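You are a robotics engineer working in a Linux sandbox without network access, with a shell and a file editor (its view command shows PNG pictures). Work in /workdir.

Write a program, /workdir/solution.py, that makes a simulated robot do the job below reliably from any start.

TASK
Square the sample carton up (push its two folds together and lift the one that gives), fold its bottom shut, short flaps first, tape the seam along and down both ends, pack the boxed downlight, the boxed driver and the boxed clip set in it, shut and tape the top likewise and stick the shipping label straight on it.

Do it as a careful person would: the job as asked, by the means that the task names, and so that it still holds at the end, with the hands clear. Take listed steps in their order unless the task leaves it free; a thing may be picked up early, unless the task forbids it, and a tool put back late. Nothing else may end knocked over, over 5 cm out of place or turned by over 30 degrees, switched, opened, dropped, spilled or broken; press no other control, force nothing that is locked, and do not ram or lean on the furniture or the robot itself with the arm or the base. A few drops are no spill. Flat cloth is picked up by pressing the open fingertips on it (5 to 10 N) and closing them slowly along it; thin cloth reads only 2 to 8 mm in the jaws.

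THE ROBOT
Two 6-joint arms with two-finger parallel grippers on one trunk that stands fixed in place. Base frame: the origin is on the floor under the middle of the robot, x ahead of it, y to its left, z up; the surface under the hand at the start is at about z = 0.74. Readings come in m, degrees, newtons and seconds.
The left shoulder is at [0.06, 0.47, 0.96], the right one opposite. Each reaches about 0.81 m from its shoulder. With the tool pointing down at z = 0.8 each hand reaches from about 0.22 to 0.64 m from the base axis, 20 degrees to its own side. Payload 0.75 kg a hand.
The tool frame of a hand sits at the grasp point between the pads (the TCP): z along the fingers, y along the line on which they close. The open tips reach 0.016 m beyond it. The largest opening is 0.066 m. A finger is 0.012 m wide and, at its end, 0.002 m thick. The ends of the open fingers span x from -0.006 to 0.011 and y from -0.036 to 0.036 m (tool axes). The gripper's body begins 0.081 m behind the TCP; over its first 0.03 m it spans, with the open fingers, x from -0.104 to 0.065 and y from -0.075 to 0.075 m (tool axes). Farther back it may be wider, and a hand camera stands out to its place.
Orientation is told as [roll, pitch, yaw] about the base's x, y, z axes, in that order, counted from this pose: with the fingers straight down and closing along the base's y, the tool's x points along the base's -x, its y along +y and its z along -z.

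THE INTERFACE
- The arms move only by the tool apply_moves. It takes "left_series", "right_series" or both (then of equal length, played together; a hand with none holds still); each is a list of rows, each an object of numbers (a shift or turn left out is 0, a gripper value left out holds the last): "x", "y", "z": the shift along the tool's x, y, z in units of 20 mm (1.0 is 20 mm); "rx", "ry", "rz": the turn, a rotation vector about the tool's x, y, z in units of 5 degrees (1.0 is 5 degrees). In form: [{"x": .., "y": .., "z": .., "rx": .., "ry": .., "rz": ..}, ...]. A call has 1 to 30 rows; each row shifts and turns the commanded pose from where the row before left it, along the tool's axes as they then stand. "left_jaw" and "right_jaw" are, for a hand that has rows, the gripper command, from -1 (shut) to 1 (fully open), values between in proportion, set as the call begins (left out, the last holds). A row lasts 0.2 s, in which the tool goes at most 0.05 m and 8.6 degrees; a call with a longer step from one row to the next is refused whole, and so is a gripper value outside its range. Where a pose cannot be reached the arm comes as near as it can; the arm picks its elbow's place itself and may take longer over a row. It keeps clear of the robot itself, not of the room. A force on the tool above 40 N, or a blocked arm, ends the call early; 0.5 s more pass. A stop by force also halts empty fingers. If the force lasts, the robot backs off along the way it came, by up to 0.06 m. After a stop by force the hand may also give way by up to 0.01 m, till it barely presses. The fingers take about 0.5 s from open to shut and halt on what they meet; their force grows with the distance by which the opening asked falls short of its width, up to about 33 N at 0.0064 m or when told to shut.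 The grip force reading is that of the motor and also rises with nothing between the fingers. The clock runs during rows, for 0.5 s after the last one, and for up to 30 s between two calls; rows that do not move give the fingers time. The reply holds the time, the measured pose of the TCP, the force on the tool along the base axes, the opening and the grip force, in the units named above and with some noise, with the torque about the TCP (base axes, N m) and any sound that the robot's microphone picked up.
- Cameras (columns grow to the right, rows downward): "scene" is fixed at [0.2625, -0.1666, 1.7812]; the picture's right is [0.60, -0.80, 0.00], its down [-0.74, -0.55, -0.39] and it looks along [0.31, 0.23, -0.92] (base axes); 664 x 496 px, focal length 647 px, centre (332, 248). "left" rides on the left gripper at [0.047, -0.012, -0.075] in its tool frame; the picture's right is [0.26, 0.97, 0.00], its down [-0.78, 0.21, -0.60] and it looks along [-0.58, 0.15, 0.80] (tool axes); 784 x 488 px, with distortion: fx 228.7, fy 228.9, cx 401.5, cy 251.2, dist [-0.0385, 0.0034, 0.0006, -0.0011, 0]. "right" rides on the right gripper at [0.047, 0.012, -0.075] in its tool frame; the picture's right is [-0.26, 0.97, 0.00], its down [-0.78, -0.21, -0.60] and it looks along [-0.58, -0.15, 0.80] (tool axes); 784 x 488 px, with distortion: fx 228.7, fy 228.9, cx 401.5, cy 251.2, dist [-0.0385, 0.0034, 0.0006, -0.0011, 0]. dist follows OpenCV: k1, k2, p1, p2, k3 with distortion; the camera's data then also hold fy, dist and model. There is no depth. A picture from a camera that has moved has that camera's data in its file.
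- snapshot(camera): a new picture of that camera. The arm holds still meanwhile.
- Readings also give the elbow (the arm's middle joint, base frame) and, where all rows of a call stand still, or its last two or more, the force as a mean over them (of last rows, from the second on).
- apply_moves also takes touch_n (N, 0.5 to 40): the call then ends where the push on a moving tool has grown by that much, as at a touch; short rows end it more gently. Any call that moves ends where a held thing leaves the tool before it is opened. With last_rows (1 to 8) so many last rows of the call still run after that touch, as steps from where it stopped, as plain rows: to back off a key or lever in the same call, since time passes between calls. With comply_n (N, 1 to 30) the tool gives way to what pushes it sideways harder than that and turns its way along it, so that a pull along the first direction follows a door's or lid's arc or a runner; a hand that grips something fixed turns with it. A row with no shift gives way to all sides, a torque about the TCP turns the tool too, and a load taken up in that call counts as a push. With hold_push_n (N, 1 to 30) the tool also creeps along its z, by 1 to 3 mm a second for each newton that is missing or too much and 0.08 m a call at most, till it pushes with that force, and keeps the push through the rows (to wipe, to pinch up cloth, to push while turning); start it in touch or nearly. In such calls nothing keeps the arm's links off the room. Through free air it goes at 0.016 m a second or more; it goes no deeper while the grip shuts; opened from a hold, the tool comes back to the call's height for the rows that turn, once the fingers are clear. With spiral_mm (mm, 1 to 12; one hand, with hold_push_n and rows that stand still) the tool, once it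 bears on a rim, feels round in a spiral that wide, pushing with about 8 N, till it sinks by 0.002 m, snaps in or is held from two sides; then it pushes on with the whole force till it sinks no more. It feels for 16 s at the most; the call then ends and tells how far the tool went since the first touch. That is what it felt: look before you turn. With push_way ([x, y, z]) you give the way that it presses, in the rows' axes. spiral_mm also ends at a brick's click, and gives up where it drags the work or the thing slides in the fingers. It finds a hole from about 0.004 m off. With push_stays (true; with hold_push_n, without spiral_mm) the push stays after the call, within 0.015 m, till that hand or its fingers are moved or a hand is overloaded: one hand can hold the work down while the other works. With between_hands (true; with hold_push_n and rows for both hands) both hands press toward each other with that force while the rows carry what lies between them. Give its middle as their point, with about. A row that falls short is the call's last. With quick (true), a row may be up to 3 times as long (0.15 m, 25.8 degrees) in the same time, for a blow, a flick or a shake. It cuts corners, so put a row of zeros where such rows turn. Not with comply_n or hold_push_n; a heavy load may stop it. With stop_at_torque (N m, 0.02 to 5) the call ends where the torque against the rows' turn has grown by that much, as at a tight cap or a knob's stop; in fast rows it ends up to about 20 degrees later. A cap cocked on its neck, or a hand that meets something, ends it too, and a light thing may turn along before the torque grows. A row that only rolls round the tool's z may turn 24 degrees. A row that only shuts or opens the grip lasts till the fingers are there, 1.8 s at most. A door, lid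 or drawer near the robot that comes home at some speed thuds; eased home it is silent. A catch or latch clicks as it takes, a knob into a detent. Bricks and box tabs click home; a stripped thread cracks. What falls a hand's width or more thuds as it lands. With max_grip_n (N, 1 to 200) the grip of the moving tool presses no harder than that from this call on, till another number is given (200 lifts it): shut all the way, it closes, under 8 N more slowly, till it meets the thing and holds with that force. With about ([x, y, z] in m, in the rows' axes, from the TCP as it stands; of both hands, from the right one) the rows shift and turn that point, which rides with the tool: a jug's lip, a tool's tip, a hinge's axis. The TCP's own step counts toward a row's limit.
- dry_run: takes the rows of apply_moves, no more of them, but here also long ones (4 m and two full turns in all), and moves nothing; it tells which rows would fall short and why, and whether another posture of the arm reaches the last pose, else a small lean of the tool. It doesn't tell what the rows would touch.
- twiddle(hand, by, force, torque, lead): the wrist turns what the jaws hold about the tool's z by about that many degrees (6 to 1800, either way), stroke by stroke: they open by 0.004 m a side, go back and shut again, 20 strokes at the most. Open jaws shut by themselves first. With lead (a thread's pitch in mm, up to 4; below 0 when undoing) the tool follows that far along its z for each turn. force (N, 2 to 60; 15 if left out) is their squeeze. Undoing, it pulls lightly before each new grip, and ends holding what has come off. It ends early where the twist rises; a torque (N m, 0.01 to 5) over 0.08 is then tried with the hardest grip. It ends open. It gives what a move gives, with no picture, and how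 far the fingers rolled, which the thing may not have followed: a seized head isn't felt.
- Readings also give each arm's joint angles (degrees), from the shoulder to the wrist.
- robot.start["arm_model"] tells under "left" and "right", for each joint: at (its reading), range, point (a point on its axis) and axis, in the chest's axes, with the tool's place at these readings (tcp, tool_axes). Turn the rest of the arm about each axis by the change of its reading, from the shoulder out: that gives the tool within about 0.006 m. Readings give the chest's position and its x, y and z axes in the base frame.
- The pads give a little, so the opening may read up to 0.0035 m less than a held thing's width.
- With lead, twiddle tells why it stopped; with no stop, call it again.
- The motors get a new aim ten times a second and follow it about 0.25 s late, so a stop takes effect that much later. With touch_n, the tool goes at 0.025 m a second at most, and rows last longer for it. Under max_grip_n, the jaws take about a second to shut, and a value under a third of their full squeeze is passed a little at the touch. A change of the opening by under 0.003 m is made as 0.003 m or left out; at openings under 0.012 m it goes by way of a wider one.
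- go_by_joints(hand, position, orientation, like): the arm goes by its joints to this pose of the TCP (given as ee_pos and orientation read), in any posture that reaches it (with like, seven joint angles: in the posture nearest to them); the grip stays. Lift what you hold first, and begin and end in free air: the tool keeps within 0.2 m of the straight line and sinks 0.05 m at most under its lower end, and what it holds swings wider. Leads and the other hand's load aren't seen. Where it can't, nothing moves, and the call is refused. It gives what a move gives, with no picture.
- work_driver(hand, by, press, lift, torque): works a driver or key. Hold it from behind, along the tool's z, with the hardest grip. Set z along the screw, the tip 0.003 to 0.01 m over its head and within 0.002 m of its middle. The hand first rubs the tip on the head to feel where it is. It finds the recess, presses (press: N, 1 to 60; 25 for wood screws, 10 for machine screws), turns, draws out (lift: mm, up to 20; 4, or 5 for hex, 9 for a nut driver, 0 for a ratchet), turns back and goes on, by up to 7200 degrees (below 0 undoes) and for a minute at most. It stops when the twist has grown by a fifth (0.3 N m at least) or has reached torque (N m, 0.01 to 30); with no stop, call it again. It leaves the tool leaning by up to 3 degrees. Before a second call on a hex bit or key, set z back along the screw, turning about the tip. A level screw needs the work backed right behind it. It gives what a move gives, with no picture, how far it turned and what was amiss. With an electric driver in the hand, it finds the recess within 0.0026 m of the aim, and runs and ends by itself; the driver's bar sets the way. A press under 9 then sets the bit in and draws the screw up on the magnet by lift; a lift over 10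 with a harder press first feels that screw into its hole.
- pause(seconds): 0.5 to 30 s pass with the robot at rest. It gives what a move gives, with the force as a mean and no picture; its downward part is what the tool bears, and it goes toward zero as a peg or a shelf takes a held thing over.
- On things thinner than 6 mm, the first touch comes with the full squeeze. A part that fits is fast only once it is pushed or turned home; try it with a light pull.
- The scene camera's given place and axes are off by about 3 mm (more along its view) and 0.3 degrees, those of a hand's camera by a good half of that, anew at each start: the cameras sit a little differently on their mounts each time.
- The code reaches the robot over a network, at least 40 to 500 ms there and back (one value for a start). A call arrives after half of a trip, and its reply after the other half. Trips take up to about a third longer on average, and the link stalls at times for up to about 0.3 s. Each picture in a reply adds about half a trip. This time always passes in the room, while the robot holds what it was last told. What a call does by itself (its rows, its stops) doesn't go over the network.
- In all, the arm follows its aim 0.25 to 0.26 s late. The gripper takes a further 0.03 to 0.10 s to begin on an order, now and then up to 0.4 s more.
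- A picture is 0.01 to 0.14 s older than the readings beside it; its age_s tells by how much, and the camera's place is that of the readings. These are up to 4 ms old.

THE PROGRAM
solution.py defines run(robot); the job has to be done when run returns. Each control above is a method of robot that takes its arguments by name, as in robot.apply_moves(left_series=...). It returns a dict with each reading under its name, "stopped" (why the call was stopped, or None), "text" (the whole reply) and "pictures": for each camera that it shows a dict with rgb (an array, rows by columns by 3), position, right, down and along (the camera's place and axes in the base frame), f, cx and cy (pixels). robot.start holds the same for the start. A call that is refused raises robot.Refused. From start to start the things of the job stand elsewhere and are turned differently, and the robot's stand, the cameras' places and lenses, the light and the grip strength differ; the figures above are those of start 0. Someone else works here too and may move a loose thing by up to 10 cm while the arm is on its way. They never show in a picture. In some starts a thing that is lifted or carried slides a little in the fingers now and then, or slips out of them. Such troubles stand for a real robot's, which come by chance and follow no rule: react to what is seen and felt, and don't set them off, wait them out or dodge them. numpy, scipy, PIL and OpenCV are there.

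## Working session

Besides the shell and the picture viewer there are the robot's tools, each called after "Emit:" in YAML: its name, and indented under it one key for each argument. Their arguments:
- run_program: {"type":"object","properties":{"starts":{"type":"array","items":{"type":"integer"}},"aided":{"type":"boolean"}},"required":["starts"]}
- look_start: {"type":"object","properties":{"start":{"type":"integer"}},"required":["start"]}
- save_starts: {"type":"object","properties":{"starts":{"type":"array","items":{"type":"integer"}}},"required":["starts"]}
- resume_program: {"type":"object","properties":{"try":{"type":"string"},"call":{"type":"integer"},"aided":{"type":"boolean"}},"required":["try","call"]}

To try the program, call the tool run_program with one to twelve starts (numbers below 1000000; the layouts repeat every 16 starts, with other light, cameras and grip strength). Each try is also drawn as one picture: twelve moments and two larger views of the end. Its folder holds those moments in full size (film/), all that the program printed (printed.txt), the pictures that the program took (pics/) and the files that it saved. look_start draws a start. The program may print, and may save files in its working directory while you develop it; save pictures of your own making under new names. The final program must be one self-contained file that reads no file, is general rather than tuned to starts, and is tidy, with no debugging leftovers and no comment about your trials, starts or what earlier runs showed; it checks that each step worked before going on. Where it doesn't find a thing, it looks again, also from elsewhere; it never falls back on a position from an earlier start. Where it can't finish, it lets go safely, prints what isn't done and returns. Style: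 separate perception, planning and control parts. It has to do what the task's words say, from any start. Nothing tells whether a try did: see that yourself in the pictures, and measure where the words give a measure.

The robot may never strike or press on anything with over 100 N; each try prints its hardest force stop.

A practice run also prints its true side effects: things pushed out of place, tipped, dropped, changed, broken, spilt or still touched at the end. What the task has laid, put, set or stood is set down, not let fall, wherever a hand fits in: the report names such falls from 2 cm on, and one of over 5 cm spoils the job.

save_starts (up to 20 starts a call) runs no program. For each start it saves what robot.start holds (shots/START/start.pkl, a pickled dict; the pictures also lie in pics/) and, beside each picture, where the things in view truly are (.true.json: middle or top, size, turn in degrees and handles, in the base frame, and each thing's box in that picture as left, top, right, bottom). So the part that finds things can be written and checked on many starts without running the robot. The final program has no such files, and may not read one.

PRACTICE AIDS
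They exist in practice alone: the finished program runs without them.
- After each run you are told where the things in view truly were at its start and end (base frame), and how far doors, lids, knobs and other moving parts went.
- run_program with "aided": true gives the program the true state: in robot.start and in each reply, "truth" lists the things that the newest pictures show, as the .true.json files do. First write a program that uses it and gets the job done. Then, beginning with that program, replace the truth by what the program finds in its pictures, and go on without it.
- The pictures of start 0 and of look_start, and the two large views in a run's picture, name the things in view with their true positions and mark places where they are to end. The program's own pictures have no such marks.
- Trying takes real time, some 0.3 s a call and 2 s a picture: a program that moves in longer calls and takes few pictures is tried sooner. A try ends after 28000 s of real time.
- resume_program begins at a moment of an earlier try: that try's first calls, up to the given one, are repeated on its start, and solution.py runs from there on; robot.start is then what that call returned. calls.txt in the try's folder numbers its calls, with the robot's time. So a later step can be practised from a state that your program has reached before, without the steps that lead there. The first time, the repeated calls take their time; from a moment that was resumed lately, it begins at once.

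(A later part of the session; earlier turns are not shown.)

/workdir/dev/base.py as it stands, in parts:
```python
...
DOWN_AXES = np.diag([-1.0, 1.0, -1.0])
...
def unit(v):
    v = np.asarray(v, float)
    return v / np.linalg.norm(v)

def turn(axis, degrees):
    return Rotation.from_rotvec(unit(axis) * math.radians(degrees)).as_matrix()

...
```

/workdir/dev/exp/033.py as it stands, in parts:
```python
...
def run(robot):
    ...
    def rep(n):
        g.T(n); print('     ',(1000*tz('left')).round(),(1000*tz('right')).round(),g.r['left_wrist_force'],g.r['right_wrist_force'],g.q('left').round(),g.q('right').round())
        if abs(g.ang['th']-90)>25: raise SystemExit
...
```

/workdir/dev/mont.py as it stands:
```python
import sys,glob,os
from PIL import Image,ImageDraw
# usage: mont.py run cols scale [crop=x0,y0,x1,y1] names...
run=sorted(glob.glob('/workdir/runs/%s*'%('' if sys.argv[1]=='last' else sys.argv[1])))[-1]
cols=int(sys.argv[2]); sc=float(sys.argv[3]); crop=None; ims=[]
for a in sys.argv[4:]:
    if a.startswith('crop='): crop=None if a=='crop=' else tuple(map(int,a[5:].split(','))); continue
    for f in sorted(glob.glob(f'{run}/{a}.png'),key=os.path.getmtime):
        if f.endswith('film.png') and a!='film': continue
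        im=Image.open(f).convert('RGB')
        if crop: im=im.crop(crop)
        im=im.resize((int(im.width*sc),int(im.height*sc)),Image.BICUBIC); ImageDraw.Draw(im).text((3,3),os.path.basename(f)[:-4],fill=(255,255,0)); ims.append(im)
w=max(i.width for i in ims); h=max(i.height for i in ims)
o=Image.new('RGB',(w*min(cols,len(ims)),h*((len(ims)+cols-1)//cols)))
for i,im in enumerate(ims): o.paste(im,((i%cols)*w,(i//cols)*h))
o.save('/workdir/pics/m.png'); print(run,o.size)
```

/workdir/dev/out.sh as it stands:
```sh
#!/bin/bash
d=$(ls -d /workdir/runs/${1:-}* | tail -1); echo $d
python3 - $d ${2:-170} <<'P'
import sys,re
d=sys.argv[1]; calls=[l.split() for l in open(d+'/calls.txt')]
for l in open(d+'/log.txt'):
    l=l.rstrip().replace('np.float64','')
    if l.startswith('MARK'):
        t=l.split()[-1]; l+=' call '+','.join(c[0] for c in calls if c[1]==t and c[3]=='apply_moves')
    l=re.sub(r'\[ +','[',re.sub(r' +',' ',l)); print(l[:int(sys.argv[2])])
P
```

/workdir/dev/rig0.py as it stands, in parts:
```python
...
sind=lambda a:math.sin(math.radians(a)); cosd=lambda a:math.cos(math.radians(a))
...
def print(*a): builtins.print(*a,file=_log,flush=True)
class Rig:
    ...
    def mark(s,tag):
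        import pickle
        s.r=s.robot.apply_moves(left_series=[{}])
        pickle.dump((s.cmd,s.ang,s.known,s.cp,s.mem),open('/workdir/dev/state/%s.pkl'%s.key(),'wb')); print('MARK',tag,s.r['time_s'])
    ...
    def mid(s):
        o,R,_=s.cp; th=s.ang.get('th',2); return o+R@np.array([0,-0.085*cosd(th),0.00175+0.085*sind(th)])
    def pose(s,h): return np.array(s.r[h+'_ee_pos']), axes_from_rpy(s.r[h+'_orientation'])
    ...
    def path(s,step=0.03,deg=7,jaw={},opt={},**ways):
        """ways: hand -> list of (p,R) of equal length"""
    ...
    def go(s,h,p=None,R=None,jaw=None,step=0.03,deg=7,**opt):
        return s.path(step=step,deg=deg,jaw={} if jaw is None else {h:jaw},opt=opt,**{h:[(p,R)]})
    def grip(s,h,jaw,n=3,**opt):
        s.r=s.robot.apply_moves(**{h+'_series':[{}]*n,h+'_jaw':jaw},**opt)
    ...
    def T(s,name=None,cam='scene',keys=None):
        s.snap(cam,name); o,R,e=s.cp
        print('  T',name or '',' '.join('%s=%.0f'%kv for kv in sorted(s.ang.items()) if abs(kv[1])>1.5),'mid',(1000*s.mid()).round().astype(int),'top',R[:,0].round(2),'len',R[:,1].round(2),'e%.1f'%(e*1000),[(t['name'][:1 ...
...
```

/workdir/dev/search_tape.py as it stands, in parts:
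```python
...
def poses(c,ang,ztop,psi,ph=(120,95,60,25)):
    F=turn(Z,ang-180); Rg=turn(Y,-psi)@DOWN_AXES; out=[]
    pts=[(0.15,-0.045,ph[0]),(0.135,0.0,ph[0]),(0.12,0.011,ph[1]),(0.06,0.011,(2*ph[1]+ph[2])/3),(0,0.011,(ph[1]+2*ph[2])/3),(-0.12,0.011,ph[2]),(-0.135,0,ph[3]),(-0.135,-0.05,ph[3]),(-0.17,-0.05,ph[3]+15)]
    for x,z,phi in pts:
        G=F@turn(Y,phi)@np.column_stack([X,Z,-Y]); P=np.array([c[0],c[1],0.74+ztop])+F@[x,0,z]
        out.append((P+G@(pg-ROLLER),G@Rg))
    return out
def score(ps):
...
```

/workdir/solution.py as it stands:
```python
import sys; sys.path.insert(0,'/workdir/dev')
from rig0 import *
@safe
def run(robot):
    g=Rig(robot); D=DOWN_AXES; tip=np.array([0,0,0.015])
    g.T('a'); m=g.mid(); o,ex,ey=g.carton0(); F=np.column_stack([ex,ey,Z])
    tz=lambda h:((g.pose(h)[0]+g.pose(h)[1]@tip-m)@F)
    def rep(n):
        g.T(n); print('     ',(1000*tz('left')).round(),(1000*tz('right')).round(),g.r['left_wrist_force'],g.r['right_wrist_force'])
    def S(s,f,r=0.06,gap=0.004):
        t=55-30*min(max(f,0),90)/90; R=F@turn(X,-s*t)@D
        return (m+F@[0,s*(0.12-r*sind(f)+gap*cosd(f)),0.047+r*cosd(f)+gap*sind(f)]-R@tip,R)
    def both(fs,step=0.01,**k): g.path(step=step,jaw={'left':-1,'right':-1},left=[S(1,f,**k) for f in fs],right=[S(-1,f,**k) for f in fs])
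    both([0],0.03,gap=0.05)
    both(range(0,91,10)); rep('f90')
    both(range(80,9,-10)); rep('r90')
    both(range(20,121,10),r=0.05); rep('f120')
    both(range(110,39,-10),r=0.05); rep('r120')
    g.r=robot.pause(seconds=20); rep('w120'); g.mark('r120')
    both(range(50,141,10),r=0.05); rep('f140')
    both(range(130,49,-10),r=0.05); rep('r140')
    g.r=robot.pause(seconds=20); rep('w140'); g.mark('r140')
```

```bash
cd /workdir; cat > dev/layouts.py <<'E'
import json,cv2,numpy as np,math
S=330; W,H=330,250
im=np.full((H*4,W*4,3),255,np.uint8)
for n in range(16):
    d=json.load(open('/workdir/shots/%d/pics/000_scene.true.json'%n))['things']; T={t['name']:t for t in d}
    for cam in ('left','right'):
        for t in json.load(open('/workdir/shots/%d/pics/000_%s.true.json'%(n,cam)))['things']: T.setdefault(t['name'],t)
    ox,oy=(n%4)*W,(n//4)*H
    px=lambda p:(int(ox+W/2-p[1]*270),int(oy+H-(p[0]-0.05)*270))
    def rect(c,sx,sy,yaw,col,off=(0,0)):
        a=math.radians(yaw); ex=np.array([math.cos(a),math.sin(a)]); ey=np.array([-ex[1],ex[0]]); c=np.array(c[:2])+ex*off[0]+ey*off[1]
        cv2.polylines(im,[np.array([px(c+ex*i*sx/2+ey*j*sy/2) for i,j in ((1,1),(1,-1),(-1,-1),(-1,1))])],True,col,1,cv2.LINE_AA)
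    for x in (0.2,0.4,0.6,0.8): cv2.line(im,px((x,0.6)),px((x,-0.6)),(230,230,230))
    for y in (-0.4,-0.2,0,0.2,0.4): cv2.line(im,px((0.1,y)),px((0.9,y)),(230,230,230) if y else (190,190,190))
    for k,t in T.items():
        if k=='sample carton': rect(t['centre'],0.41,0.273,t['yaw'],(30,90,160),(0.085,0))
        elif k.startswith('boxed'): rect(t['centre'],*t['size'][:2],t['yaw'],(200,0,0))
        elif k=='leaflet': rect(t['centre'],*t['size'][:2],t['yaw'],(0,150,0))
        elif k=='red tape gun': rect(t['centre'],*t['size'][:2],t['yaw'],(0,0,255))
        elif k=='shipping label': rect(t['centre'],*t['size'][:2],t['yaw'],(0,0,0))
    if 'sample carton' not in T: t=T['sample carton inside']; a=math.radians(t['yaw']); rect(t['top'],0.41,0.273,t['yaw'],(30,90,160),(0.085,0.045))
    cv2.putText(im,str(n),(ox+4,oy+16),0,0.55,(0,0,0)); cv2.rectangle(im,(ox,oy),(ox+W,oy+H),(0,0,0))
cv2.imwrite('/workdir/pics/layouts.png',im)
E
python3 dev/layouts.py
cat > dev/st2.py <<'E'
import sys; sys.path.insert(0,'/workdir/dev')
from search_tape import *
import search_tape as S
for flip in (0,1):
  for psi in (0,25):
    for ang in (160,145,130):
        row=''
        for c in ((0.38,0),(0.44,0),(0.38,-0.07),(0.44,-0.07)):
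            r=[score([(p,R@turn(Z,180*flip)) for p,R in poses(c,ang,z,psi)]) for z in (0.191,0.108)]
            row+=' |  ----------- ' if None in r else ' | m%3.0f s%2.0f r%.2f b%d'%(min(x[0] for x in r),min(x[1] for x in r),max(x[2] for x in r),r[0][3])
        print(flip,psi,ang,row)
for flip in (0,1):
    print(np.array(score([(p,R@turn(Z,180*flip)) for p,R in poses((0.42,-0.04),145,0.191,0)])[4]).round())
E
python3 dev/st2.py
```

```text
0 0 160  | m-40 s26 r0.55 b0 |  -----------  | m-37 s28 r0.53 b0 | m-23 s28 r0.59 b0
0 0 145  | m-65 s23 r0.49 b0 | m-58 s20 r0.52 b0 | m-60 s26 r0.45 b0 | m-51 s25 r0.51 b0
0 0 130  | m-87 s25 r0.58 b0 | m-86 s22 r0.58 b0 | m-77 s26 r0.51 b0 | m-73 s24 r0.51 b0
0 25 160  |  -----------  |  -----------  | m 15 s10 r0.59 b0 |  ----------- 
0 25 145  | m-47 s 6 r0.56 b0 | m-47 s10 r0.58 b0 | m-59 s11 r0.51 b0 | m-60 s 4 r0.57 b0
0 25 130  |  -----------  |  -----------  | m-56 s 9 r0.59 b0 | m-49 s 4 r0.58 b0
1 0 160  | m 15 s26 r0.55 b1 |  -----------  | m 19 s28 r0.53 b1 | m  5 s28 r0.59 b1
1 0 145  | m 22 s23 r0.49 b1 | m 21 s20 r0.52 b1 | m 30 s26 r0.45 b1 | m 24 s25 r0.51 b1
1 0 130  | m  5 s25 r0.58 b1 | m  5 s22 r0.58 b1 | m 19 s26 r0.51 b1 | m 19 s24 r0.51 b1
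1 25 160  |  -----------  |  -----------  | m 15 s10 r0.59 b0 |  ----------- 
1 25 145  | m 15 s 6 r0.56 b0 | m 16 s10 r0.58 b0 | m 27 s11 r0.51 b0 | m 23 s 4 r0.57 b0
1 25 130  |  -----------  |  -----------  | m  8 s 9 r0.59 b0 | m  9 s 4 r0.58 b0
[[  14.   35.   82.  118.   48.   82.]
 [  15.   30.   82.  114.   45.   88.]
 [  24.   17.   93.  120.   36.   60.]
 [  37.    9.  103.  139.   28.   31.]
 [  52.    6.  107.  172.   24.  -11.]
 [  75.   11.  102.  223.   31.  -69.]
 [  89.   26.   96.  231.   45. -106.]
 [  89.   32.   98.  226.   50.  -99.]
 [  89.   28.   96.  230.   46.  -89.]]
[[  14.   35.   82.  -62.  -48.   82.]
 [  15.   30.   82.  -66.  -45.   88.]
 [  24.   17.   93.  -60.  -36.   60.]
 [  37.    9.  103.  -41.  -28.   31.]
 [  52.    6.  107.   -8.  -24.  -11.]
 [  75.   11.  102.   43.  -31.  -69.]
 [  89.   26.   96.   51.  -45. -106.]
 [  89.   32.   98.   46.  -50.  -99.]
 [  89.   28.   96.   50.  -46.  -89.]]
```

View /workdir/pics/layouts.png

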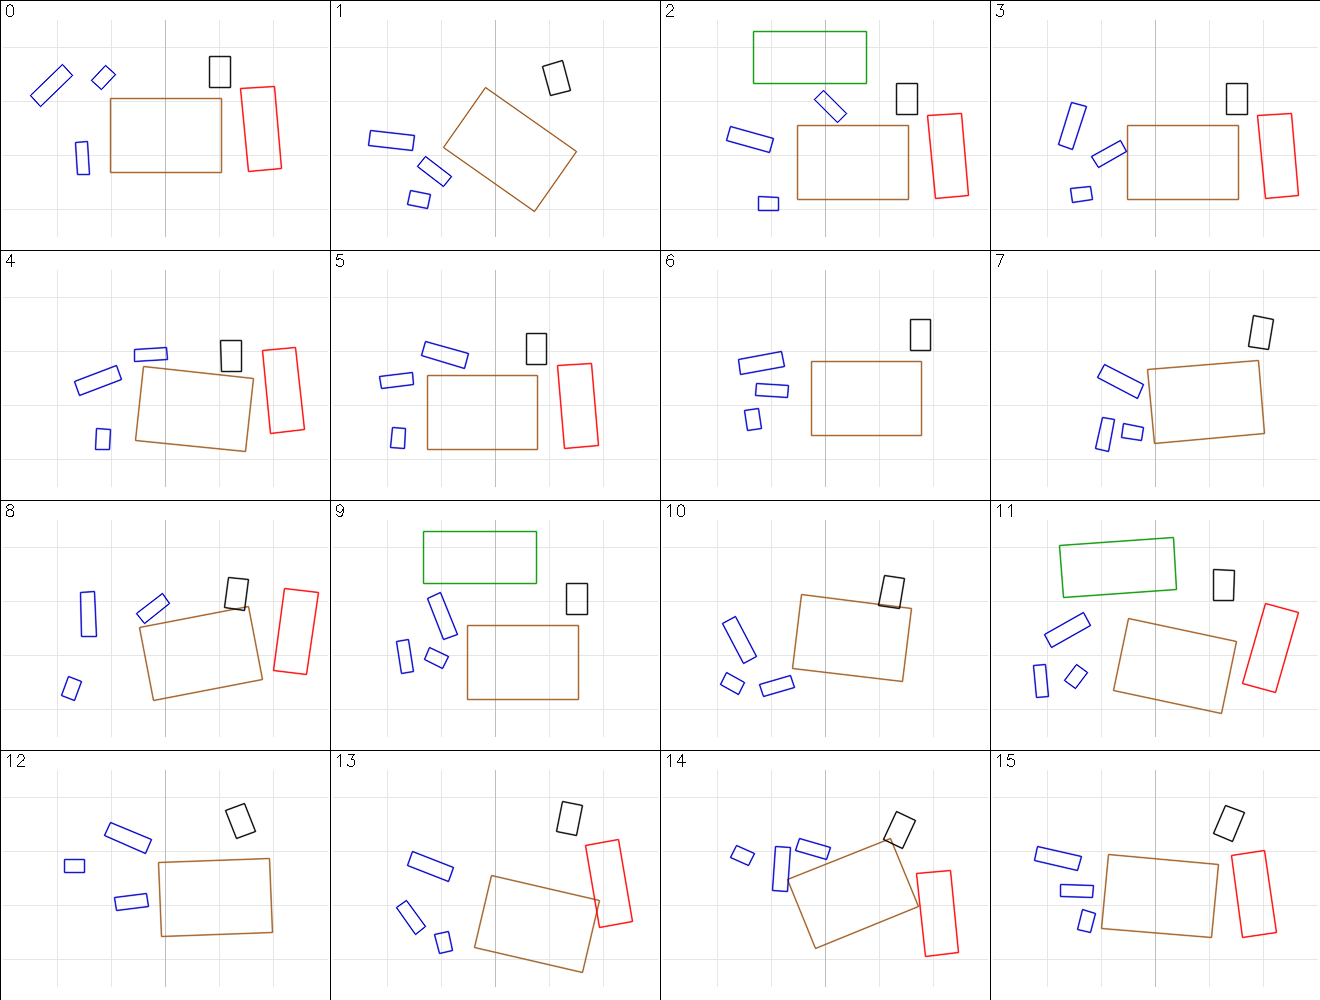

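```bash
cd /workdir
dev/out.sh 014 230; dev/out.sh 016 230; cat runs/016_start11/solution.py | tail -22
```

```text
/workdir/runs/014_start11
a centre off [1. -5. -3.] handle off [2. -5. -3.] -16.0 0 ['red tape gun']
a t=5.4 r p=[378 -426 762] err=[0 5 3] rot=[1 0 0] F=[-3.1, 0.0, 5.5] op=0.0661 q=[17 19 146 -125 18 156]
b centre off [-0. 5. -3.] handle off [1. 1. -2.] -15.0 0 ['red tape gun']
b t=7.7 r p=[378 -432 761] err=[0 -1 2] rot=[1 0 -1] F=[-4.7, -4.4, 4.9] op=0.0218 q=[16 19 146 -126 19 157]
c centre off [11. 8. -1.] handle off [12. 4. 4.] -14.0 5 ['red tape gun']
c t=10.8 r p=[369 -432 897] err=[-9 0 -12] rot=[0 2 0] F=[0.6, -0.3, -7.7] op=0.0218 q=[17 -11 141 -32 30 58]
l t=16.7 l p=[394 67 765] err=[3 0 3] rot=[0 0 0] F=[-1.4, 2.3, 3.0] op=0.0
d centre off [17. 0. 0.] handle off [19. -3. 3.] 1.0 90 ['red tape gun']
d t=20.3 r p=[400 -124 1009] err=[-5 -4 -22] rot=[-1 3 0] F=[-3.2, -2.1, -4.2] op=0.0218 q=[31 5 116 83 38 44]
e centre off [18. -4. 1.] handle off [19. -5. 4.] 2.0 90 ['red tape gun']
e t=21.8 r p=[405 -122 963] err=[0 -2 -9] rot=[0 1 -1] F=[0.6, -0.4, 0.6] op=0.0218 q=[31 11 119 98 38 25]
/workdir/runs/016_start11
l t=29.2 l p=[404 -27 771] err=[4 3 4] rot=[0 0 1] F=[-2.2, 1.6, 1.7] op=0.0659 q=[52 57 55 10 57 -42]
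a centre off [1. -1. 1.] handle off [2. -3. 4.] 0.0 89 [] roller [441. -137. 777.]
a t=30.2 r p=[372 -123 975] err=[4 -3 -12] rot=[-1 1 0] F=[5.3, 2.4, -6.3] op=0.0218
b centre off [0. -2. 3.] handle off [1. -5. 4.] -1.0 88 [] roller [444. -134. 764.]
b t=32.8 r p=[372 -123 961] err=[3 -3 0] rot=[0 0 0] F=[-0.1, 0.0, 0.7] op=0.0218
b2 centre off [1. -2. 3.] handle off [1. -5. 4.] -1.0 89 [] roller [449. -132. 764.]
b2 t=33.9 r p=[374 -122 960] err=[5 -2 9] rot=[0 -1 -1] F=[-1.6, -1.6, 5.2] op=0.0218
c0 centre off [-2. 1. 3.] handle off [2. -8. 4.] 0.0 90 [] roller [422. -134. 758.]
c0 t=35.6 r p=[347 -123 954] err=[9 -3 4] rot=[0 -1 -1] F=[4.1, 1.7, 0.8] op=0.022
c1 centre off [-1. 0. 3.] handle off [1. -9. 5.] 1.0 90 [] roller [392. -133. 758.]
c1 t=37.3 r p=[317 -122 954] err=[8 -2 4] rot=[0 -1 -1] F=[4.1, 1.6, 1.7] op=0.022
c2 centre off [-1. -0. 3.] handle off [2. -10. 5.] 1.0 90 [] roller [363. -133. 759.]
c2 t=39.0 r p=[288 -122 955] err=[9 -2 4] rot=[0 -1 -1] F=[4.3, 3.0, 1.2] op=0.022
d centre off [1. -0. 2.] handle off [3. -6. 6.] 1.0 90 [] roller [332. -141. 782.]
d t=41.3 r p=[264 -125 980] err=[5 -5 -11] rot=[-1 1 -1] F=[2.7, 1.4, -6.0] op=0.0218
from rig0 import *
ROLLER=np.array([0.1425,-0.0515,0])
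def run(robot):
    g=Rig(robot); D=DOWN_AXES
    Rg=turn(Y,-30)@D; pg=np.array([-0.064,-0.015,-0.010])
    def rel(tag):
        g.snap('left',tag); t=g.thing('red tape gun'); p,R=g.pose('right')
        G=R@Rg.T; 
        if t: print(tag,'centre off',((np.array(t['centre'])-(p-G@pg))@G*1000).round(),'handle off',((np.array(t['handles'][0])-(p+G@(np.array([-0.094,-0.017,0])-pg)))@G*1000).round(),t['yaw'],t['tilt'],[x for x in g.truth if 'tape' in x['name'] and 'gun' not in x['name']],'roller',(1000*(p+G@(ROLLER-pg))).round())
        g.say(tag,['right'])
    def gun(P,phi):
        G=turn(Y,phi)@np.column_stack([X,Z,-Y]); return P+G@(pg-ROLLER),G@Rg
    g.go('left',g.cmd['left'][0]+Z*0.04,jaw=1)
    g.go('left',np.array([0.40,-0.03,0.79]),turn(Z,-90)@turn(Y,-15)@D); g.touch('left',-Z); g.go('left',g.cmd['left'][0]-Z*0.004); g.say('l',['left'],q=True)
    P=np.array([0.44,-0.13,0.79])
    g.go('right',*gun(P,60)); rel('a')
    g.touch('right',-Z,0.05,6); rel('b')
    p,R=g.cmd['right']; g.go('right',p-Z*0.010); rel('b2')
    for i in range(3):
        g.go('right',g.cmd['right'][0]-X*0.03,step=0.008); rel('c%d'%i)
    g.snap('scene','s1')
    g.go('right',g.cmd['right'][0]+np.array([-0.02,0,0.04]),step=0.008); rel('d')
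```

```bash
cd /workdir; cat >> dev/rig0.py <<'E'
def upframe(g):
    """frame of a standing carton: x along the seam (toward +y side), z up"""
    l=g.cp[1][:,1]; l=unit([l[0],l[1],0]); l=l if l[1]>0 else -l
    return g.mid(),np.column_stack([l,np.cross(Z,l),Z])
E
cat > solution.py <<'E'
import sys; sys.path.insert(0,'/workdir/dev')
from rig0 import *
@safe
def run(robot):
    g=Rig(robot); D=DOWN_AXES; tip=np.array([0,0,0.015])
    g.T('a'); m,F=upframe(g)
    tz=lambda h:((g.pose(h)[0]+g.pose(h)[1]@tip-m)@F)
    def rep(n):
        g.T(n); print('     ',(1000*tz('left')).round(),(1000*tz('right')).round(),g.r['left_wrist_force'],g.r['right_wrist_force'])
    def Pn(m,F,z): return (m+F@[-0.03,0.0868,z],F@turn(Y,-20)@D)
    g.path(jaw={'right':0.2},right=[Pn(m,F,0.18),Pn(m,F,0.105)]); g.grip('right',-1,4); rep('pinch')
    m2=np.array([0.40,-0.05,m[2]]); a0=math.degrees(math.atan2(F[1,0],F[0,0]))
    g.path(step=0.01,deg=3,right=[Pn(m+(m2-m)*s,turn(Z,a0+(145-a0)*s),0.107) for s in np.linspace(0,1,7)]); rep('yaw')
    g.grip('right',0.2,4); g.go('right',g.cmd['right'][0]+Z*0.08); rep('yawed'); g.mark('yawed')
    m,F=upframe(g)
    def S(s,f,r=0.055,gap=0.004):
        t=55-42*min(max(f,0),130)/130; R=F@turn(Y,s*t)@turn(Z,-90)@D
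        return (m+F@[s*(0.12-r*sind(f)+gap*cosd(f)),0,0.047+r*cosd(f)+gap*sind(f)]-R@tip,R)
    def S(s,f,r=0.055,gap=0.004):
        t=(50 if s>0 else 30)*(1-min(max(f,0),130)/130*0.6); R=F@turn(Y,s*t)@turn(X,-18 if s<0 else 10)@turn(Z,-90)@D
        return (m+F@[s*(0.12-r*sind(f)+gap*cosd(f)),0,0.047+r*cosd(f)+gap*sind(f)]-R@tip,R)
    def both(fs,step=0.01,**k): g.path(step=step,jaw={'left':-1,'right':-1},left=[S(1,f,**k) for f in fs],right=[S(-1,f,**k) for f in fs])
    both([0],0.03,gap=0.04,r=0.15); both([0],0.03,gap=0.03)
    both(range(0,131,10)); rep('f130')
    both([138]); rep('f138')
    g.r=robot.pause(seconds=30); g.r=robot.pause(seconds=30); rep('hold')
    both(range(130,69,-10)); both([70],0.02,gap=0.12); rep('rel'); g.mark('short')
E
```

```text
(no output)
```

Emit:
resume_program:
  try: "033_start11"
  call: 74
  aided: true

```text
start 11: the program ran to its end; ended at 167 s after 10 calls; force stops 0; side effects: none; picture: runs/035_start11/film.png
truly, at the start (base frame, m): sample carton middle [0.378, 0.009, 0.742], turned -102.0 degrees; boxed downlight middle [0.495, 0.324, 0.761], turned -60.0 degrees; sample carton inside top [0.334, 0.018, 0.828], turned -102.0 degrees; boxed driver middle [0.305, 0.422, 0.756], turned 6.0 degrees; boxed clip set middle [0.321, 0.292, 0.755], turned -37.0 degrees; shipping label middle [0.66, -0.255, 0.815], turned -91.0 degrees; sample carton back wall middle [0.343, -0.158, 0.752], turned to 178.0 degrees (shut 90.0, open 0.0); sample carton back bottom flap middle [0.251, -0.138, 0.752], turned to 0.0 degrees (shut 90.0, open 0.0); sample carton left wall middle [0.385, 0.043, 0.749], turned to 2.0 degrees (shut 90.0, open 0.0); sample carton back top flap middle [0.434, -0.177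, 0.752], turned to 0.0 degrees (shut 90.0, open 0.0); sample carton front bottom flap middle [0.286, 0.028, 0.742], turned to 0.0 degrees (shut 90.0, open 0.0); sample carton left bottom flap middle [0.297, 0.062, 0.749], turned to 0.0 degrees (shut 90.0, open 0.0); sample carton front top flap middle [0.469, -0.011, 0.742], turned to 0.0 degrees (shut 90.0, open 0.0); sample carton left top flap middle [0.473, 0.024, 0.749], turned to 0.0 degrees (shut 90.0, open 0.0); leaflet middle [0.727, 0.136, 0.873], turned -86.0 degrees; red tape gun middle [0.428, -0.428, 0.769], turned -16.0 degrees
truly, at the end (base frame, m): sample carton middle [0.348, -0.119, 0.876], turned -35.0 degrees; boxed downlight middle [0.495, 0.324, 0.761], turned -60.0 degrees; sample carton inside top [0.397, -0.047, 0.921], turned -35.0 degrees; boxed driver middle [0.305, 0.422, 0.756], turned 6.0 degrees; boxed clip set middle [0.321, 0.292, 0.755], turned -37.0 degrees; shipping label middle [0.66, -0.255, 0.815], turned -91.0 degrees; sample carton front bottom flap middle [0.347, -0.119, 0.97], turned to -0.7 degrees (shut 90.0, open 0.0); sample carton right bottom flap middle [0.502, -0.12, 0.966], turned to 0.0 degrees (shut 90.0, open 0.0); sample carton left bottom flap middle [0.302, 0.018, 0.966], turned to -0.0 degrees (shut 90.0, open 0.0); sample carton back bottom flap middle [0.457, 0.017, 0.97], turned to 0.0 degrees (shut 90.0, open 0.0); sample carton right wall middle [0.503, -0.12, 0.876], turned to 85.5 degrees (shut 90.0, open 0.0); sample carton left wall middle [0.302, 0.018, 0.876], turned to 85.5 degrees (shut 90.0, open 0.0); sample carton back wall middle [0.457, 0.017, 0.876], turned to 94.5 degrees (shut 90.0, open 0.0); sample carton front top flap middle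 [0.348, -0.118, 0.783], turned to 0.2 degrees (shut 90.0, open 0.0); sample carton right top flap middle [0.502, -0.12, 0.787], turned to 0.0 degrees (shut 90.0, open 0.0); sample carton left top flap middle [0.302, 0.018, 0.787], turned to -0.0 degrees (shut 90.0, open 0.0)
truly, parts that move: sample carton back wall turns from 90 (shut) to 0 (open) degrees: 178 at the start, 89.7 to 178 on the way, 94.5 at the end; sample carton back bottom flap turns from 90 (shut) to 0 (open) degrees: 0 at the start, 0 to 0 on the way, 0 at the end; sample carton left wall turns from 90 (shut) to 0 (open) degrees: 2 at the start, 2 to 90.3 on the way, 85.5 at the end; sample carton back top flap turns from 90 (shut) to 0 (open) degrees: 0 at the start, 0 to 0.3 on the way, 0.3 at the end; sample carton front bottom flap turns from 90 (shut) to 0 (open) degrees: 0 at the start, -1.1 to 0.2 on the way, -0.7 at the end; sample carton left bottom flap turns from 90 (shut) to 0 (open) degrees: 0 at the start, 0 to 0 on the way, -0 at the end; sample carton front top flap turns from 90 (shut) to 0 (open) degrees: 0 at the start, 0 to 1.9 on the way, 0.2 at the end; sample carton left top flap turns from 90 (shut) to 0 (open) degrees: 0 at the start, 0 to 0 on the way, -0 at the end
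```

```bash
cd /workdir; dev/out.sh 035 260; python3 dev/mont.py last 3 0.9 crop=160,40,580,400 yaw f138 rel
```

```text
/workdir/runs/035_start11
 T a ft=2 th=90 mid [437 2 876] top [0. 0. -1.] len [-0.01 1. -0. ] e0.5
 T pinch ft=2 th=90 mid [438 2 876] top [-0. -0. -1.] len [-0.01 1. -0. ] e0.6
 [300. 73. 198.] [-26. 86. 84.] [0.3, 0.1, -1.1] [1.8, 0.2, 5.2]
 T yaw th=86 mid [403 -51 876] top [0. 0. -1.] len [-0.82 0.57 -0. ] e0.7
 [299. 73. 199.] [-136. 75. 87.] [1.7, -0.4, -0.5] [-6.0, -3.3, 0.4]
 T yawed th=86 mid [402 -51 876] top [0. -0. -1.] len [-0.82 0.57 -0. ] e0.6
 [299. 73. 199.] [-138. 71. 160.] [1.5, -0.4, -0.3] [-3.6, -2.9, -2.5]
MARK yawed 166.6 call 84
OUT OF REACH right 8 14 [0.479 -0.145 1.078]
EXIT
/workdir/runs/035_start11 (378, 324)
```

```bash
cd /workdir
cat >> dev/rig0.py <<'E'
def lean(az,t,yaw=0): return turn([-sind(az),cosd(az),0],t)@turn(Z,yaw)@DOWN_AXES if t else turn(Z,yaw)@DOWN_AXES
E
cat > solution.py <<'E'
import sys; sys.path.insert(0,'/workdir/dev')
from rig0 import *
@safe
def run(robot):
    g=Rig(robot); D=DOWN_AXES; tip=np.array([0,0,0.015])
    g.T('a'); m,F=upframe(g)
    tz=lambda h:((g.pose(h)[0]+g.pose(h)[1]@tip-m)@F)
    def rep(n):
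        g.T(n); print('     ',(1000*tz('left')).round(),(1000*tz('right')).round(),g.r['left_wrist_force'],g.r['right_wrist_force'])
    def S(s,f,r=0.055,gap=0.004):
        t=55-43*min(max(f,0),120)/120; R=F@turn(Y,s*t)@turn(Z,-90)@D
        return (m+F@[s*(0.12-r*sind(f)+gap*cosd(f)),0,0.047+r*cosd(f)+gap*sind(f)]-R@tip,R)
    def both(fs,step=0.01,**k): g.path(step=step,jaw={'left':-1,'right':-1},left=[S(1,f,**k) for f in fs],right=[S(-1,f,**k) for f in fs])
    both([0],0.03,gap=0.04)
    both(range(0,131,10)); rep('f130')
    both([138]); rep('f138')
    g.r=robot.pause(seconds=30); g.r=robot.pause(seconds=30); rep('hold')
    both(range(130,69,-10)); both([70],0.02,gap=0.10); rep('rel')
    g.go('left',np.array([0.33,0.25,1.1]),D)
    m,F=upframe(g)
    def Pn(m,F,z): return (m+F@[-0.03,0.0868,z],F@turn(Y,-20)@D)
    g.path(jaw={'right':0.2},right=[Pn(m,F,0.18),Pn(m,F,0.112)]); g.grip('right',-1,4); rep('pinch')
    m2=np.array([0.40,-0.05,m[2]]); a0=math.degrees(math.atan2(F[1,0],F[0,0]))
    g.path(step=0.01,deg=3,right=[Pn(m+(m2-m)*s,turn(Z,a0+(145-a0)*s),0.114) for s in np.linspace(0,1,7)])
    g.grip('right',0.2,4); g.go('right',g.cmd['right'][0]+Z*0.07); rep('yawed'); g.mark('yawed')
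    m,F=upframe(g)
    def Lg(s,f,r=0.06,gap=0.004):
        R=lean(110,38,10) if s<0 else lean(240,35,0)
        return (m+F@[0,s*(0.085-r*sind(f)+gap*cosd(f)),0.0505+r*cosd(f)+gap*sind(f)]-R@tip,R)
    def both(fs,step=0.008,**k): g.path(step=step,jaw={'left':-1,'right':-1},left=[Lg(-1,f,**k) for f in fs],right=[Lg(1,f,**k) for f in fs])
    both([0],0.03,gap=0.03,r=0.12); both([0],0.02,gap=0.025)
    both(range(0,41,10)); rep('l40'); both(range(50,91,10)); rep('l90')
    g.r=robot.pause(seconds=30); g.r=robot.pause(seconds=30); rep('lhold')
    both(range(80,29,-10)); both([30],0.02,gap=0.08); rep('lrel'); g.mark('roof')
E
```

```text
(no output)
```

Emit:
resume_program:
  try: "033_start11"
  call: 74
  aided: true

```text
start 11: the program ran to its end; ended at 320 s after 34 calls; force stops 0; side effects: none; picture: runs/036_start11/film.png
truly, at the start (base frame, m): sample carton middle [0.378, 0.009, 0.742], turned -102.0 degrees; boxed downlight middle [0.495, 0.324, 0.761], turned -60.0 degrees; sample carton inside top [0.334, 0.018, 0.828], turned -102.0 degrees; boxed driver middle [0.305, 0.422, 0.756], turned 6.0 degrees; boxed clip set middle [0.321, 0.292, 0.755], turned -37.0 degrees; shipping label middle [0.66, -0.255, 0.815], turned -91.0 degrees; sample carton back wall middle [0.343, -0.158, 0.752], turned to 178.0 degrees (shut 90.0, open 0.0); sample carton back bottom flap middle [0.251, -0.138, 0.752], turned to 0.0 degrees (shut 90.0, open 0.0); sample carton left wall middle [0.385, 0.043, 0.749], turned to 2.0 degrees (shut 90.0, open 0.0); sample carton back top flap middle [0.434, -0.177, 0.752], turned to 0.0 degrees (shut 90.0, open 0.0); sample carton front bottom flap middle [0.286, 0.028, 0.742], turned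 to 0.0 degrees (shut 90.0, open 0.0); sample carton left bottom flap middle [0.297, 0.062, 0.749], turned to 0.0 degrees (shut 90.0, open 0.0); sample carton front top flap middle [0.469, -0.011, 0.742], turned to 0.0 degrees (shut 90.0, open 0.0); sample carton left top flap middle [0.473, 0.024, 0.749], turned to 0.0 degrees (shut 90.0, open 0.0); leaflet middle [0.727, 0.136, 0.873], turned -86.0 degrees; red tape gun middle [0.428, -0.428, 0.769], turned -16.0 degrees
truly, at the end (base frame, m): sample carton middle [0.362, -0.099, 0.876], turned -37.0 degrees; boxed downlight middle [0.495, 0.324, 0.761], turned -60.0 degrees; sample carton inside top [0.414, -0.03, 0.921], turned -37.0 degrees; boxed driver middle [0.305, 0.422, 0.756], turned 6.0 degrees; boxed clip set middle [0.321, 0.292, 0.755], turned -37.0 degrees; shipping label middle [0.66, -0.255, 0.815], turned -91.0 degrees; sample carton back bottom flap middle [0.469, 0.036, 0.97], turned to 1.5 degrees (shut 90.0, open 0.0); sample carton front bottom flap middle [0.363, -0.098, 0.97], turned to 1.4 degrees (shut 90.0, open 0.0); sample carton back wall middle [0.469, 0.037, 0.876], turned to 91.7 degrees (shut 90.0, open 0.0); sample carton left bottom flap middle [0.351, 0.016, 0.934], turned to 75.5 degrees (shut 90.0, open 0.0); sample carton right bottom flap middle [0.481, -0.078, 0.936], turned to 73.3 degrees (shut 90.0, open 0.0); sample carton left wall middle [0.318, 0.042, 0.876], turned to 88.3 degrees (shut 90.0, open 0.0); sample carton right wall middle [0.514, -0.104, 0.876], turned to 88.3 degrees (shut 90.0, open 0.0); sample carton back top flap middle [0.469, 0.037, 0.783], turned to 0.8 degrees (shut 90.0, open 0.0); sample carton front top flap middle [0.362, -0.099, 0.783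], turned to 0.4 degrees (shut 90.0, open 0.0); sample carton left top flap middle [0.318, 0.042, 0.787], turned to -0.0 degrees (shut 90.0, open 0.0)
truly, parts that move: sample carton back wall turns from 90 (shut) to 0 (open) degrees: 178 at the start, 89.7 to 178 on the way, 91.7 at the end; sample carton back bottom flap turns from 90 (shut) to 0 (open) degrees: 0 at the start, 0 to 8.1 on the way, 1.5 at the end; sample carton left wall turns from 90 (shut) to 0 (open) degrees: 2 at the start, 2 to 90.3 on the way, 88.3 at the end; sample carton back top flap turns from 90 (shut) to 0 (open) degrees: 0 at the start, -0.7 to 5.5 on the way, 0.8 at the end; sample carton front bottom flap turns from 90 (shut) to 0 (open) degrees: 0 at the start, -0.8 to 9.1 on the way, 1.4 at the end; sample carton left bottom flap turns from 90 (shut) to 0 (open) degrees: 0 at the start, 0 to 125.2 on the way, 75.5 at the end; sample carton front top flap turns from 90 (shut) to 0 (open) degrees: 0 at the start, -4.3 to 1.9 on the way, 0.4 at the end; sample carton left top flap turns from 90 (shut) to 0 (open) degrees: 0 at the start, 0 to 0 on the way, -0 at the end
```

```bash
cd /workdir; dev/out.sh 036 260; python3 dev/mont.py last 3 0.9 crop=160,40,580,400 yawed l90 lrel
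```

```text
/workdir/runs/036_start11
 T a ft=2 th=90 mid [437 2 876] top [0. 0. -1.] len [-0.01 1. -0. ] e0.5
 T f130 bb=2 ft=2 lb=124 rb=120 th=89 mid [437 0 876] top [-0. 0. -1.] len [-0.01 1. 0. ] e0.4
 [76. -7. 21.] [-76. -7. 21.] [3.7, -1.3, 12.0] [3.8, 1.4, 11.8]
 T f138 bb=3 ft=2 lb=125 rb=122 th=89 mid [436 0 876] top [0. -0. -1.] len [-0.01 1. -0. ] e0.6
 [77. -7. 20.] [-77. -7. 20.] [6.3, -5.4, 14.7] [2.7, 4.4, 13.9]
 T hold bb=3 ft=2 lb=125 rb=122 th=89 mid [435 0 876] top [0. 0. -1.] len [-0.01 1. 0. ] e0.5
 [77. -6. 20.] [-77. -6. 20.] [0.4, -0.6, 14.0] [1.1, 1.0, 13.7]
 T rel ft=2 lb=76 rb=74 th=89 mid [430 -1 876] top [0. 0. -1.] len [-0.01 1. 0. ] e0.6
 [102. 3. 136.] [-102. 2. 135.] [0.1, -0.7, -2.7] [0.1, 0.3, -2.8]
 T pinch lb=76 rb=74 th=89 mid [430 -1 876] top [0. -0. -1.] len [-0.01 1. -0. ] e0.6
 [251. 95. 201.] [-27. 87. 91.] [3.9, -2.6, 1.3] [-1.9, -1.8, 2.8]
 T yawed lb=76 rb=74 th=88 mid [398 -47 876] top [-0. -0. -1.] len [-0.82 0.57 0. ] e0.5
 [251. 96. 201.] [-135. 63. 160.] [2.0, -2.0, 0.5] [-5.7, -4.4, -3.1]
MARK yawed 241.4 call 95
 T l40 bb=8 bt=6 fb=9 ft=-4 lb=76 rb=74 th=90 mid [418 -34 876] top [-0. 0. -1.] len [-0.76 0.65 0. ] e0.5
 [-13. -114. 96.] [-2. 64. 87.] [3.6, 19.1, 6.2] [-13.9, -18.3, 6.9]
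STOPPED stopped in row 5 (left hand): the arm was blocked (hand on something outside); the commanded pose is now the measured one
 T l90 bb=7 bt=3 fb=3 lb=76 rb=74 th=90 mid [430 -26 876] top [-0. 0. -1.] len [-0.74 0.68 0. ] e0.5
 [-23. -129. 92.] [1. 55. 71.] [0.6, 0.4, 0.4] [1.1, 1.7, -0.3]
 T lhold bb=6 fb=3 lb=76 rb=74 th=90 mid [429 -26 877] top [0. 0. -1.] len [-0.74 0.67 0. ] e0.5
 [-22. -130. 93.] [0. 56. 74.] [1.1, 0.7, -0.8] [-0.5, -0.5, -1.0]
STOPPED stopped in row 13 (left hand): the arm was blocked (hand on something outside); the commanded pose is now the measured one
 T lrel lb=76 rb=73 th=88 mid [416 -31 876] top [-0. 0. -1.] len [-0.8 0.6 0. ] e0.5
 [2. -119. 130.] [1. 123. 142.] [0.6, -1.4, -2.6] [2.5, 3.9, 0.9]
MARK roof 320.0 call 108
/workdir/runs/036_start11 (1134, 324)
```

```bash
cd /workdir; cp solution.py dev/exp/036.py
cat > solution.py <<'E'
import sys; sys.path.insert(0,'/workdir/dev')
from rig0 import *
@safe
def run(robot):
    g=Rig(robot); D=DOWN_AXES; tip=np.array([0,0,0.015])
    g.T('a'); m,F=upframe(g)
    tz=lambda h:((g.pose(h)[0]+g.pose(h)[1]@tip-m)@F)
    def rep(n):
        g.T(n); print('     ',(1000*tz('left')).round(),(1000*tz('right')).round(),g.r['left_wrist_force'],g.r['right_wrist_force'],g.r['right_opening'])
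    def H(z): return (m+F@[0,0,0.047+z]+Z*0.015,F@turn(Z,-90)@D)
    g.path(jaw={'right':1},right=[H(0.12),H(0.04)]); rep('h40')
    for z in (0.0,-0.012,-0.025): g.path(step=0.005,right=[H(z)]); rep('h%d'%(z*1000))
    g.path(step=0.005,right=[H(-0.012)]); g.mark('holder')
    def Pn(f,back=0,t=50):
        Q=F@turn(X,-f); R=Q@turn(Y,t)@D
        return (m+F@[0,-0.085,0.0505]+Q@[0.095,-0.002,0.066]-R[:,2]*back,R)
    g.path(jaw={'left':0.2},left=[Pn(0,0.08)]); g.path(step=0.008,left=[Pn(0)]); g.grip('left',-1,4); rep('pinch')
    g.path(deg=4,left=[Pn(f) for f in (10,20,30,40)]); rep('f40')
    g.path(step=0.01,right=[H(0.14)]); g.go('right',g.cmd['right'][0]+np.array([-0.05,-0.15,0.02])); rep('out'); g.mark('pinch40')
    g.path(deg=4,left=[Pn(f) for f in (50,60,70)]); rep('f70')
    g.grip('left',0,4); g.path(deg=4,left=[Pn(f) for f in (60,50,40,30)]); rep('b30'); g.path(step=0.01,left=[Pn(30,0.07)]); rep('rel'); g.mark('one long')
E
```

```text
(no output)
```

Emit:
resume_program:
  try: "036_start11"
  call: 95
  aided: true

```text
start 11: the program ran to its end; ended at 242 s after 1 calls; force stops 0; side effects: none; picture: runs/037_start11/film.png
truly, at the start (base frame, m): sample carton middle [0.378, 0.009, 0.742], turned -102.0 degrees; boxed downlight middle [0.495, 0.324, 0.761], turned -60.0 degrees; sample carton inside top [0.334, 0.018, 0.828], turned -102.0 degrees; boxed driver middle [0.305, 0.422, 0.756], turned 6.0 degrees; boxed clip set middle [0.321, 0.292, 0.755], turned -37.0 degrees; shipping label middle [0.66, -0.255, 0.815], turned -91.0 degrees; sample carton back wall middle [0.343, -0.158, 0.752], turned to 178.0 degrees (shut 90.0, open 0.0); sample carton back bottom flap middle [0.251, -0.138, 0.752], turned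 to 0.0 degrees (shut 90.0, open 0.0); sample carton left wall middle [0.385, 0.043, 0.749], turned to 2.0 degrees (shut 90.0, open 0.0); sample carton back top flap middle [0.434, -0.177, 0.752], turned to 0.0 degrees (shut 90.0, open 0.0); sample carton front bottom flap middle [0.286, 0.028, 0.742], turned to 0.0 degrees (shut 90.0, open 0.0); sample carton left bottom flap middle [0.297, 0.062, 0.749], turned to 0.0 degrees (shut 90.0, open 0.0); sample carton front top flap middle [0.469, -0.011, 0.742], turned to 0.0 degrees (shut 90.0, open 0.0); sample carton left top flap middle [0.473, 0.024, 0.749], turned to 0.0 degrees (shut 90.0, open 0.0); leaflet middle [0.727, 0.136, 0.873], turned -86.0 degrees; red tape gun middle [0.428, -0.428, 0.769], turned -16.0 degrees
truly, at the end (base frame, m): sample carton middle [0.346, -0.117, 0.876], turned -35.0 degrees; boxed downlight middle [0.495, 0.324, 0.761], turned -60.0 degrees; sample carton inside top [0.396, -0.046, 0.921], turned -35.0 degrees; boxed driver middle [0.305, 0.422, 0.756], turned 6.0 degrees; boxed clip set middle [0.321, 0.292, 0.755], turned -37.0 degrees; shipping label middle [0.66, -0.255, 0.815], turned -91.0 degrees; sample carton front bottom flap middle [0.346, -0.117, 0.97], turned to -0.8 degrees (shut 90.0, open 0.0); sample carton right bottom flap middle [0.465, -0.092, 0.935], turned to 73.6 degrees (shut 90.0, open 0.0); sample carton left bottom flap middle [0.332, -0.003, 0.934], turned to 75.6 degrees (shut 90.0, open 0.0); sample carton back bottom flap middle [0.45, 0.022, 0.97], turned to 1.1 degrees (shut 90.0, open 0.0); sample carton right wall middle [0.499, -0.117, 0.876], turned to 87.9 degrees (shut 90.0, open 0.0); sample carton left wall middle [0.298, 0.022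, 0.876], turned to 87.9 degrees (shut 90.0, open 0.0); sample carton back wall middle [0.45, 0.022, 0.876], turned to 92.1 degrees (shut 90.0, open 0.0); sample carton front top flap middle [0.346, -0.117, 0.783], turned to -0.0 degrees (shut 90.0, open 0.0); sample carton right top flap middle [0.498, -0.117, 0.787], turned to 0.0 degrees (shut 90.0, open 0.0); sample carton left top flap middle [0.298, 0.022, 0.787], turned to -0.0 degrees (shut 90.0, open 0.0)
truly, parts that move: sample carton back wall turns from 90 (shut) to 0 (open) degrees: 178 at the start, 89.7 to 178 on the way, 92.1 at the end; sample carton back bottom flap turns from 90 (shut) to 0 (open) degrees: 0 at the start, 0 to 3.4 on the way, 1.1 at the end; sample carton left wall turns from 90 (shut) to 0 (open) degrees: 2 at the start, 2 to 90.3 on the way, 87.9 at the end; sample carton back top flap turns from 90 (shut) to 0 (open) degrees: 0 at the start, -0.7 to 0.3 on the way, -0.7 at the end; sample carton front bottom flap turns from 90 (shut) to 0 (open) degrees: 0 at the start, -0.8 to 0.2 on the way, -0.8 at the end; sample carton left bottom flap turns from 90 (shut) to 0 (open) degrees: 0 at the start, 0 to 125.2 on the way, 75.6 at the end; sample carton front top flap turns from 90 (shut) to 0 (open) degrees: 0 at the start, 0 to 1.9 on the way, -0 at the end; sample carton left top flap turns from 90 (shut) to 0 (open) degrees: 0 at the start, 0 to 0 on the way, -0 at the end
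```

```bash
cd /workdir; dev/out.sh 037 260; python3 dev/mont.py last 3 0.9 crop=160,40,580,400 pinch f40 rel
```

```text
/workdir/runs/037_start11
 T a lb=76 rb=74 th=88 mid [398 -47 876] top [-0. -0. -1.] len [-0.82 0.57 0. ] e0.5
OUT OF REACH right 12 17 [0.397 -0.054 1.058]
EXITTraceback (most recent call last):
  File "/workdir/dev/mont.py", line 13, in <module>
    w=max(i.width for i in ims); h=max(i.height for i in ims)
ValueError: max() iterable argument is empty
```

```bash
cd /workdir; python3 - <<'E'
s=open('solution.py').read()
s=s.replace("def H(z): return (m+F@[0,0,0.047+z]+Z*0.015,F@turn(Z,-90)@D)","def H(z): R=F@turn(X,-10-max(z-0.04,0)*150)@turn(Z,-90)@D; return (m+F@[0,-0.008,0.047+z]-R@tip,R)")
s=s.replace("g.path(step=0.01,right=[H(0.14)]); g.go('right',g.cmd['right'][0]+np.array([-0.05,-0.15,0.02]))","g.path(step=0.01,right=[H(0.04),H(0.12)]); g.go('right',g.cmd['right'][0]+np.array([-0.05,-0.15,0.0]))")
open('solution.py','w').write(s)
E
```

```text
(no output)
```

Emit:
resume_program:
  try: "036_start11"
  call: 95
  aided: true

```text
start 11: the program ran to its end; ended at 253 s after 11 calls; force stops 0; side effects: order left bottom is still touched; order right bottom is still touched; picture: runs/038_start11/film.png
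truly, at the start (base frame, m): sample carton middle [0.378, 0.009, 0.742], turned -102.0 degrees; boxed downlight middle [0.495, 0.324, 0.761], turned -60.0 degrees; sample carton inside top [0.334, 0.018, 0.828], turned -102.0 degrees; boxed driver middle [0.305, 0.422, 0.756], turned 6.0 degrees; boxed clip set middle [0.321, 0.292, 0.755], turned -37.0 degrees; shipping label middle [0.66, -0.255, 0.815], turned -91.0 degrees; sample carton back wall middle [0.343, -0.158, 0.752], turned to 178.0 degrees (shut 90.0, open 0.0); sample carton back bottom flap middle [0.251, -0.138, 0.752], turned to 0.0 degrees (shut 90.0, open 0.0); sample carton left wall middle [0.385, 0.043, 0.749], turned to 2.0 degrees (shut 90.0, open 0.0); sample carton back top flap middle [0.434, -0.177, 0.752], turned to 0.0 degrees (shut 90.0, open 0.0); sample carton front bottom flap middle [0.286, 0.028, 0.742], turned to 0.0 degrees (shut 90.0, open 0.0); sample carton left bottom flap middle [0.297, 0.062, 0.749], turned to 0.0 degrees (shut 90.0, open 0.0); sample carton front top flap middle [0.469, -0.011, 0.742], turned to 0.0 degrees (shut 90.0, open 0.0); sample carton left top flap middle [0.473, 0.024, 0.749], turned to 0.0 degrees (shut 90.0, open 0.0); leaflet middle [0.727, 0.136, 0.873], turned -86.0 degrees; red tape gun middle [0.428, -0.428, 0.769], turned -16.0 degrees
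truly, at the end (base frame, m): sample carton middle [0.344, -0.12, 0.876], turned -35.0 degrees; boxed downlight middle [0.495, 0.324, 0.761], turned -60.0 degrees; sample carton inside top [0.393, -0.048, 0.921], turned -35.0 degrees; boxed driver middle [0.305, 0.422, 0.756], turned 6.0 degrees; boxed clip set middle [0.321, 0.292, 0.755], turned -37.0 degrees; shipping label middle [0.66, -0.255, 0.815], turned -91.0 degrees; sample carton left bottom flap middle [0.328, -0.005, 0.911], turned to 106.8 degrees (shut 90.0, open 0.0); sample carton right bottom flap middle [0.462, -0.094, 0.915], turned to 101.2 degrees (shut 90.0, open 0.0); sample carton back wall middle [0.447, 0.02, 0.876], turned to 92.1 degrees (shut 90.0, open 0.0); sample carton back bottom flap middle [0.447, 0.019, 0.97], turned to 1.1 degrees (shut 90.0, open 0.0); sample carton front bottom flap middle [0.343, -0.12, 0.97], turned to -0.8 degrees (shut 90.0, open 0.0); sample carton left wall middle [0.295, 0.019, 0.876], turned to 87.9 degrees (shut 90.0, open 0.0); sample carton right wall middle [0.496, -0.119, 0.876], turned to 87.9 degrees (shut 90.0, open 0.0); sample carton back top flap middle [0.447, 0.02, 0.783], turned to 0.3 degrees (shut 90.0, open 0.0); sample carton front top flap middle [0.344, -0.119, 0.783], turned to 1.5 degrees (shut 90.0, open 0.0); sample carton left top flap middle [0.295, 0.019, 0.787], turned to -0.0 degrees (shut 90.0, open 0.0)
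truly, parts that move: sample carton back wall turns from 90 (shut) to 0 (open) degrees: 178 at the start, 92 to 178 on the way, 92.1 at the end; sample carton back bottom flap turns from 90 (shut) to 0 (open) degrees: 0 at the start, 0 to 1.1 on the way, 1.1 at the end; sample carton left wall turns from 90 (shut) to 0 (open) degrees: 2 at the start, 2 to 88 on the way, 87.9 at the end; sample carton back top flap turns from 90 (shut) to 0 (open) degrees: 0 at the start, 0 to 0.8 on the way, 0.3 at the end; sample carton front bottom flap turns from 90 (shut) to 0 (open) degrees: 0 at the start, -0.8 to 0 on the way, -0.8 at the end; sample carton left bottom flap turns from 90 (shut) to 0 (open) degrees: 0 at the start, 0 to 107.9 on the way, 106.8 at the end; sample carton front top flap turns from 90 (shut) to 0 (open) degrees: 0 at the start, -0.1 to 1.5 on the way, 1.5 at the end; sample carton left top flap turns from 90 (shut) to 0 (open) degrees: 0 at the start, 0 to 0 on the way, -0 at the end
```

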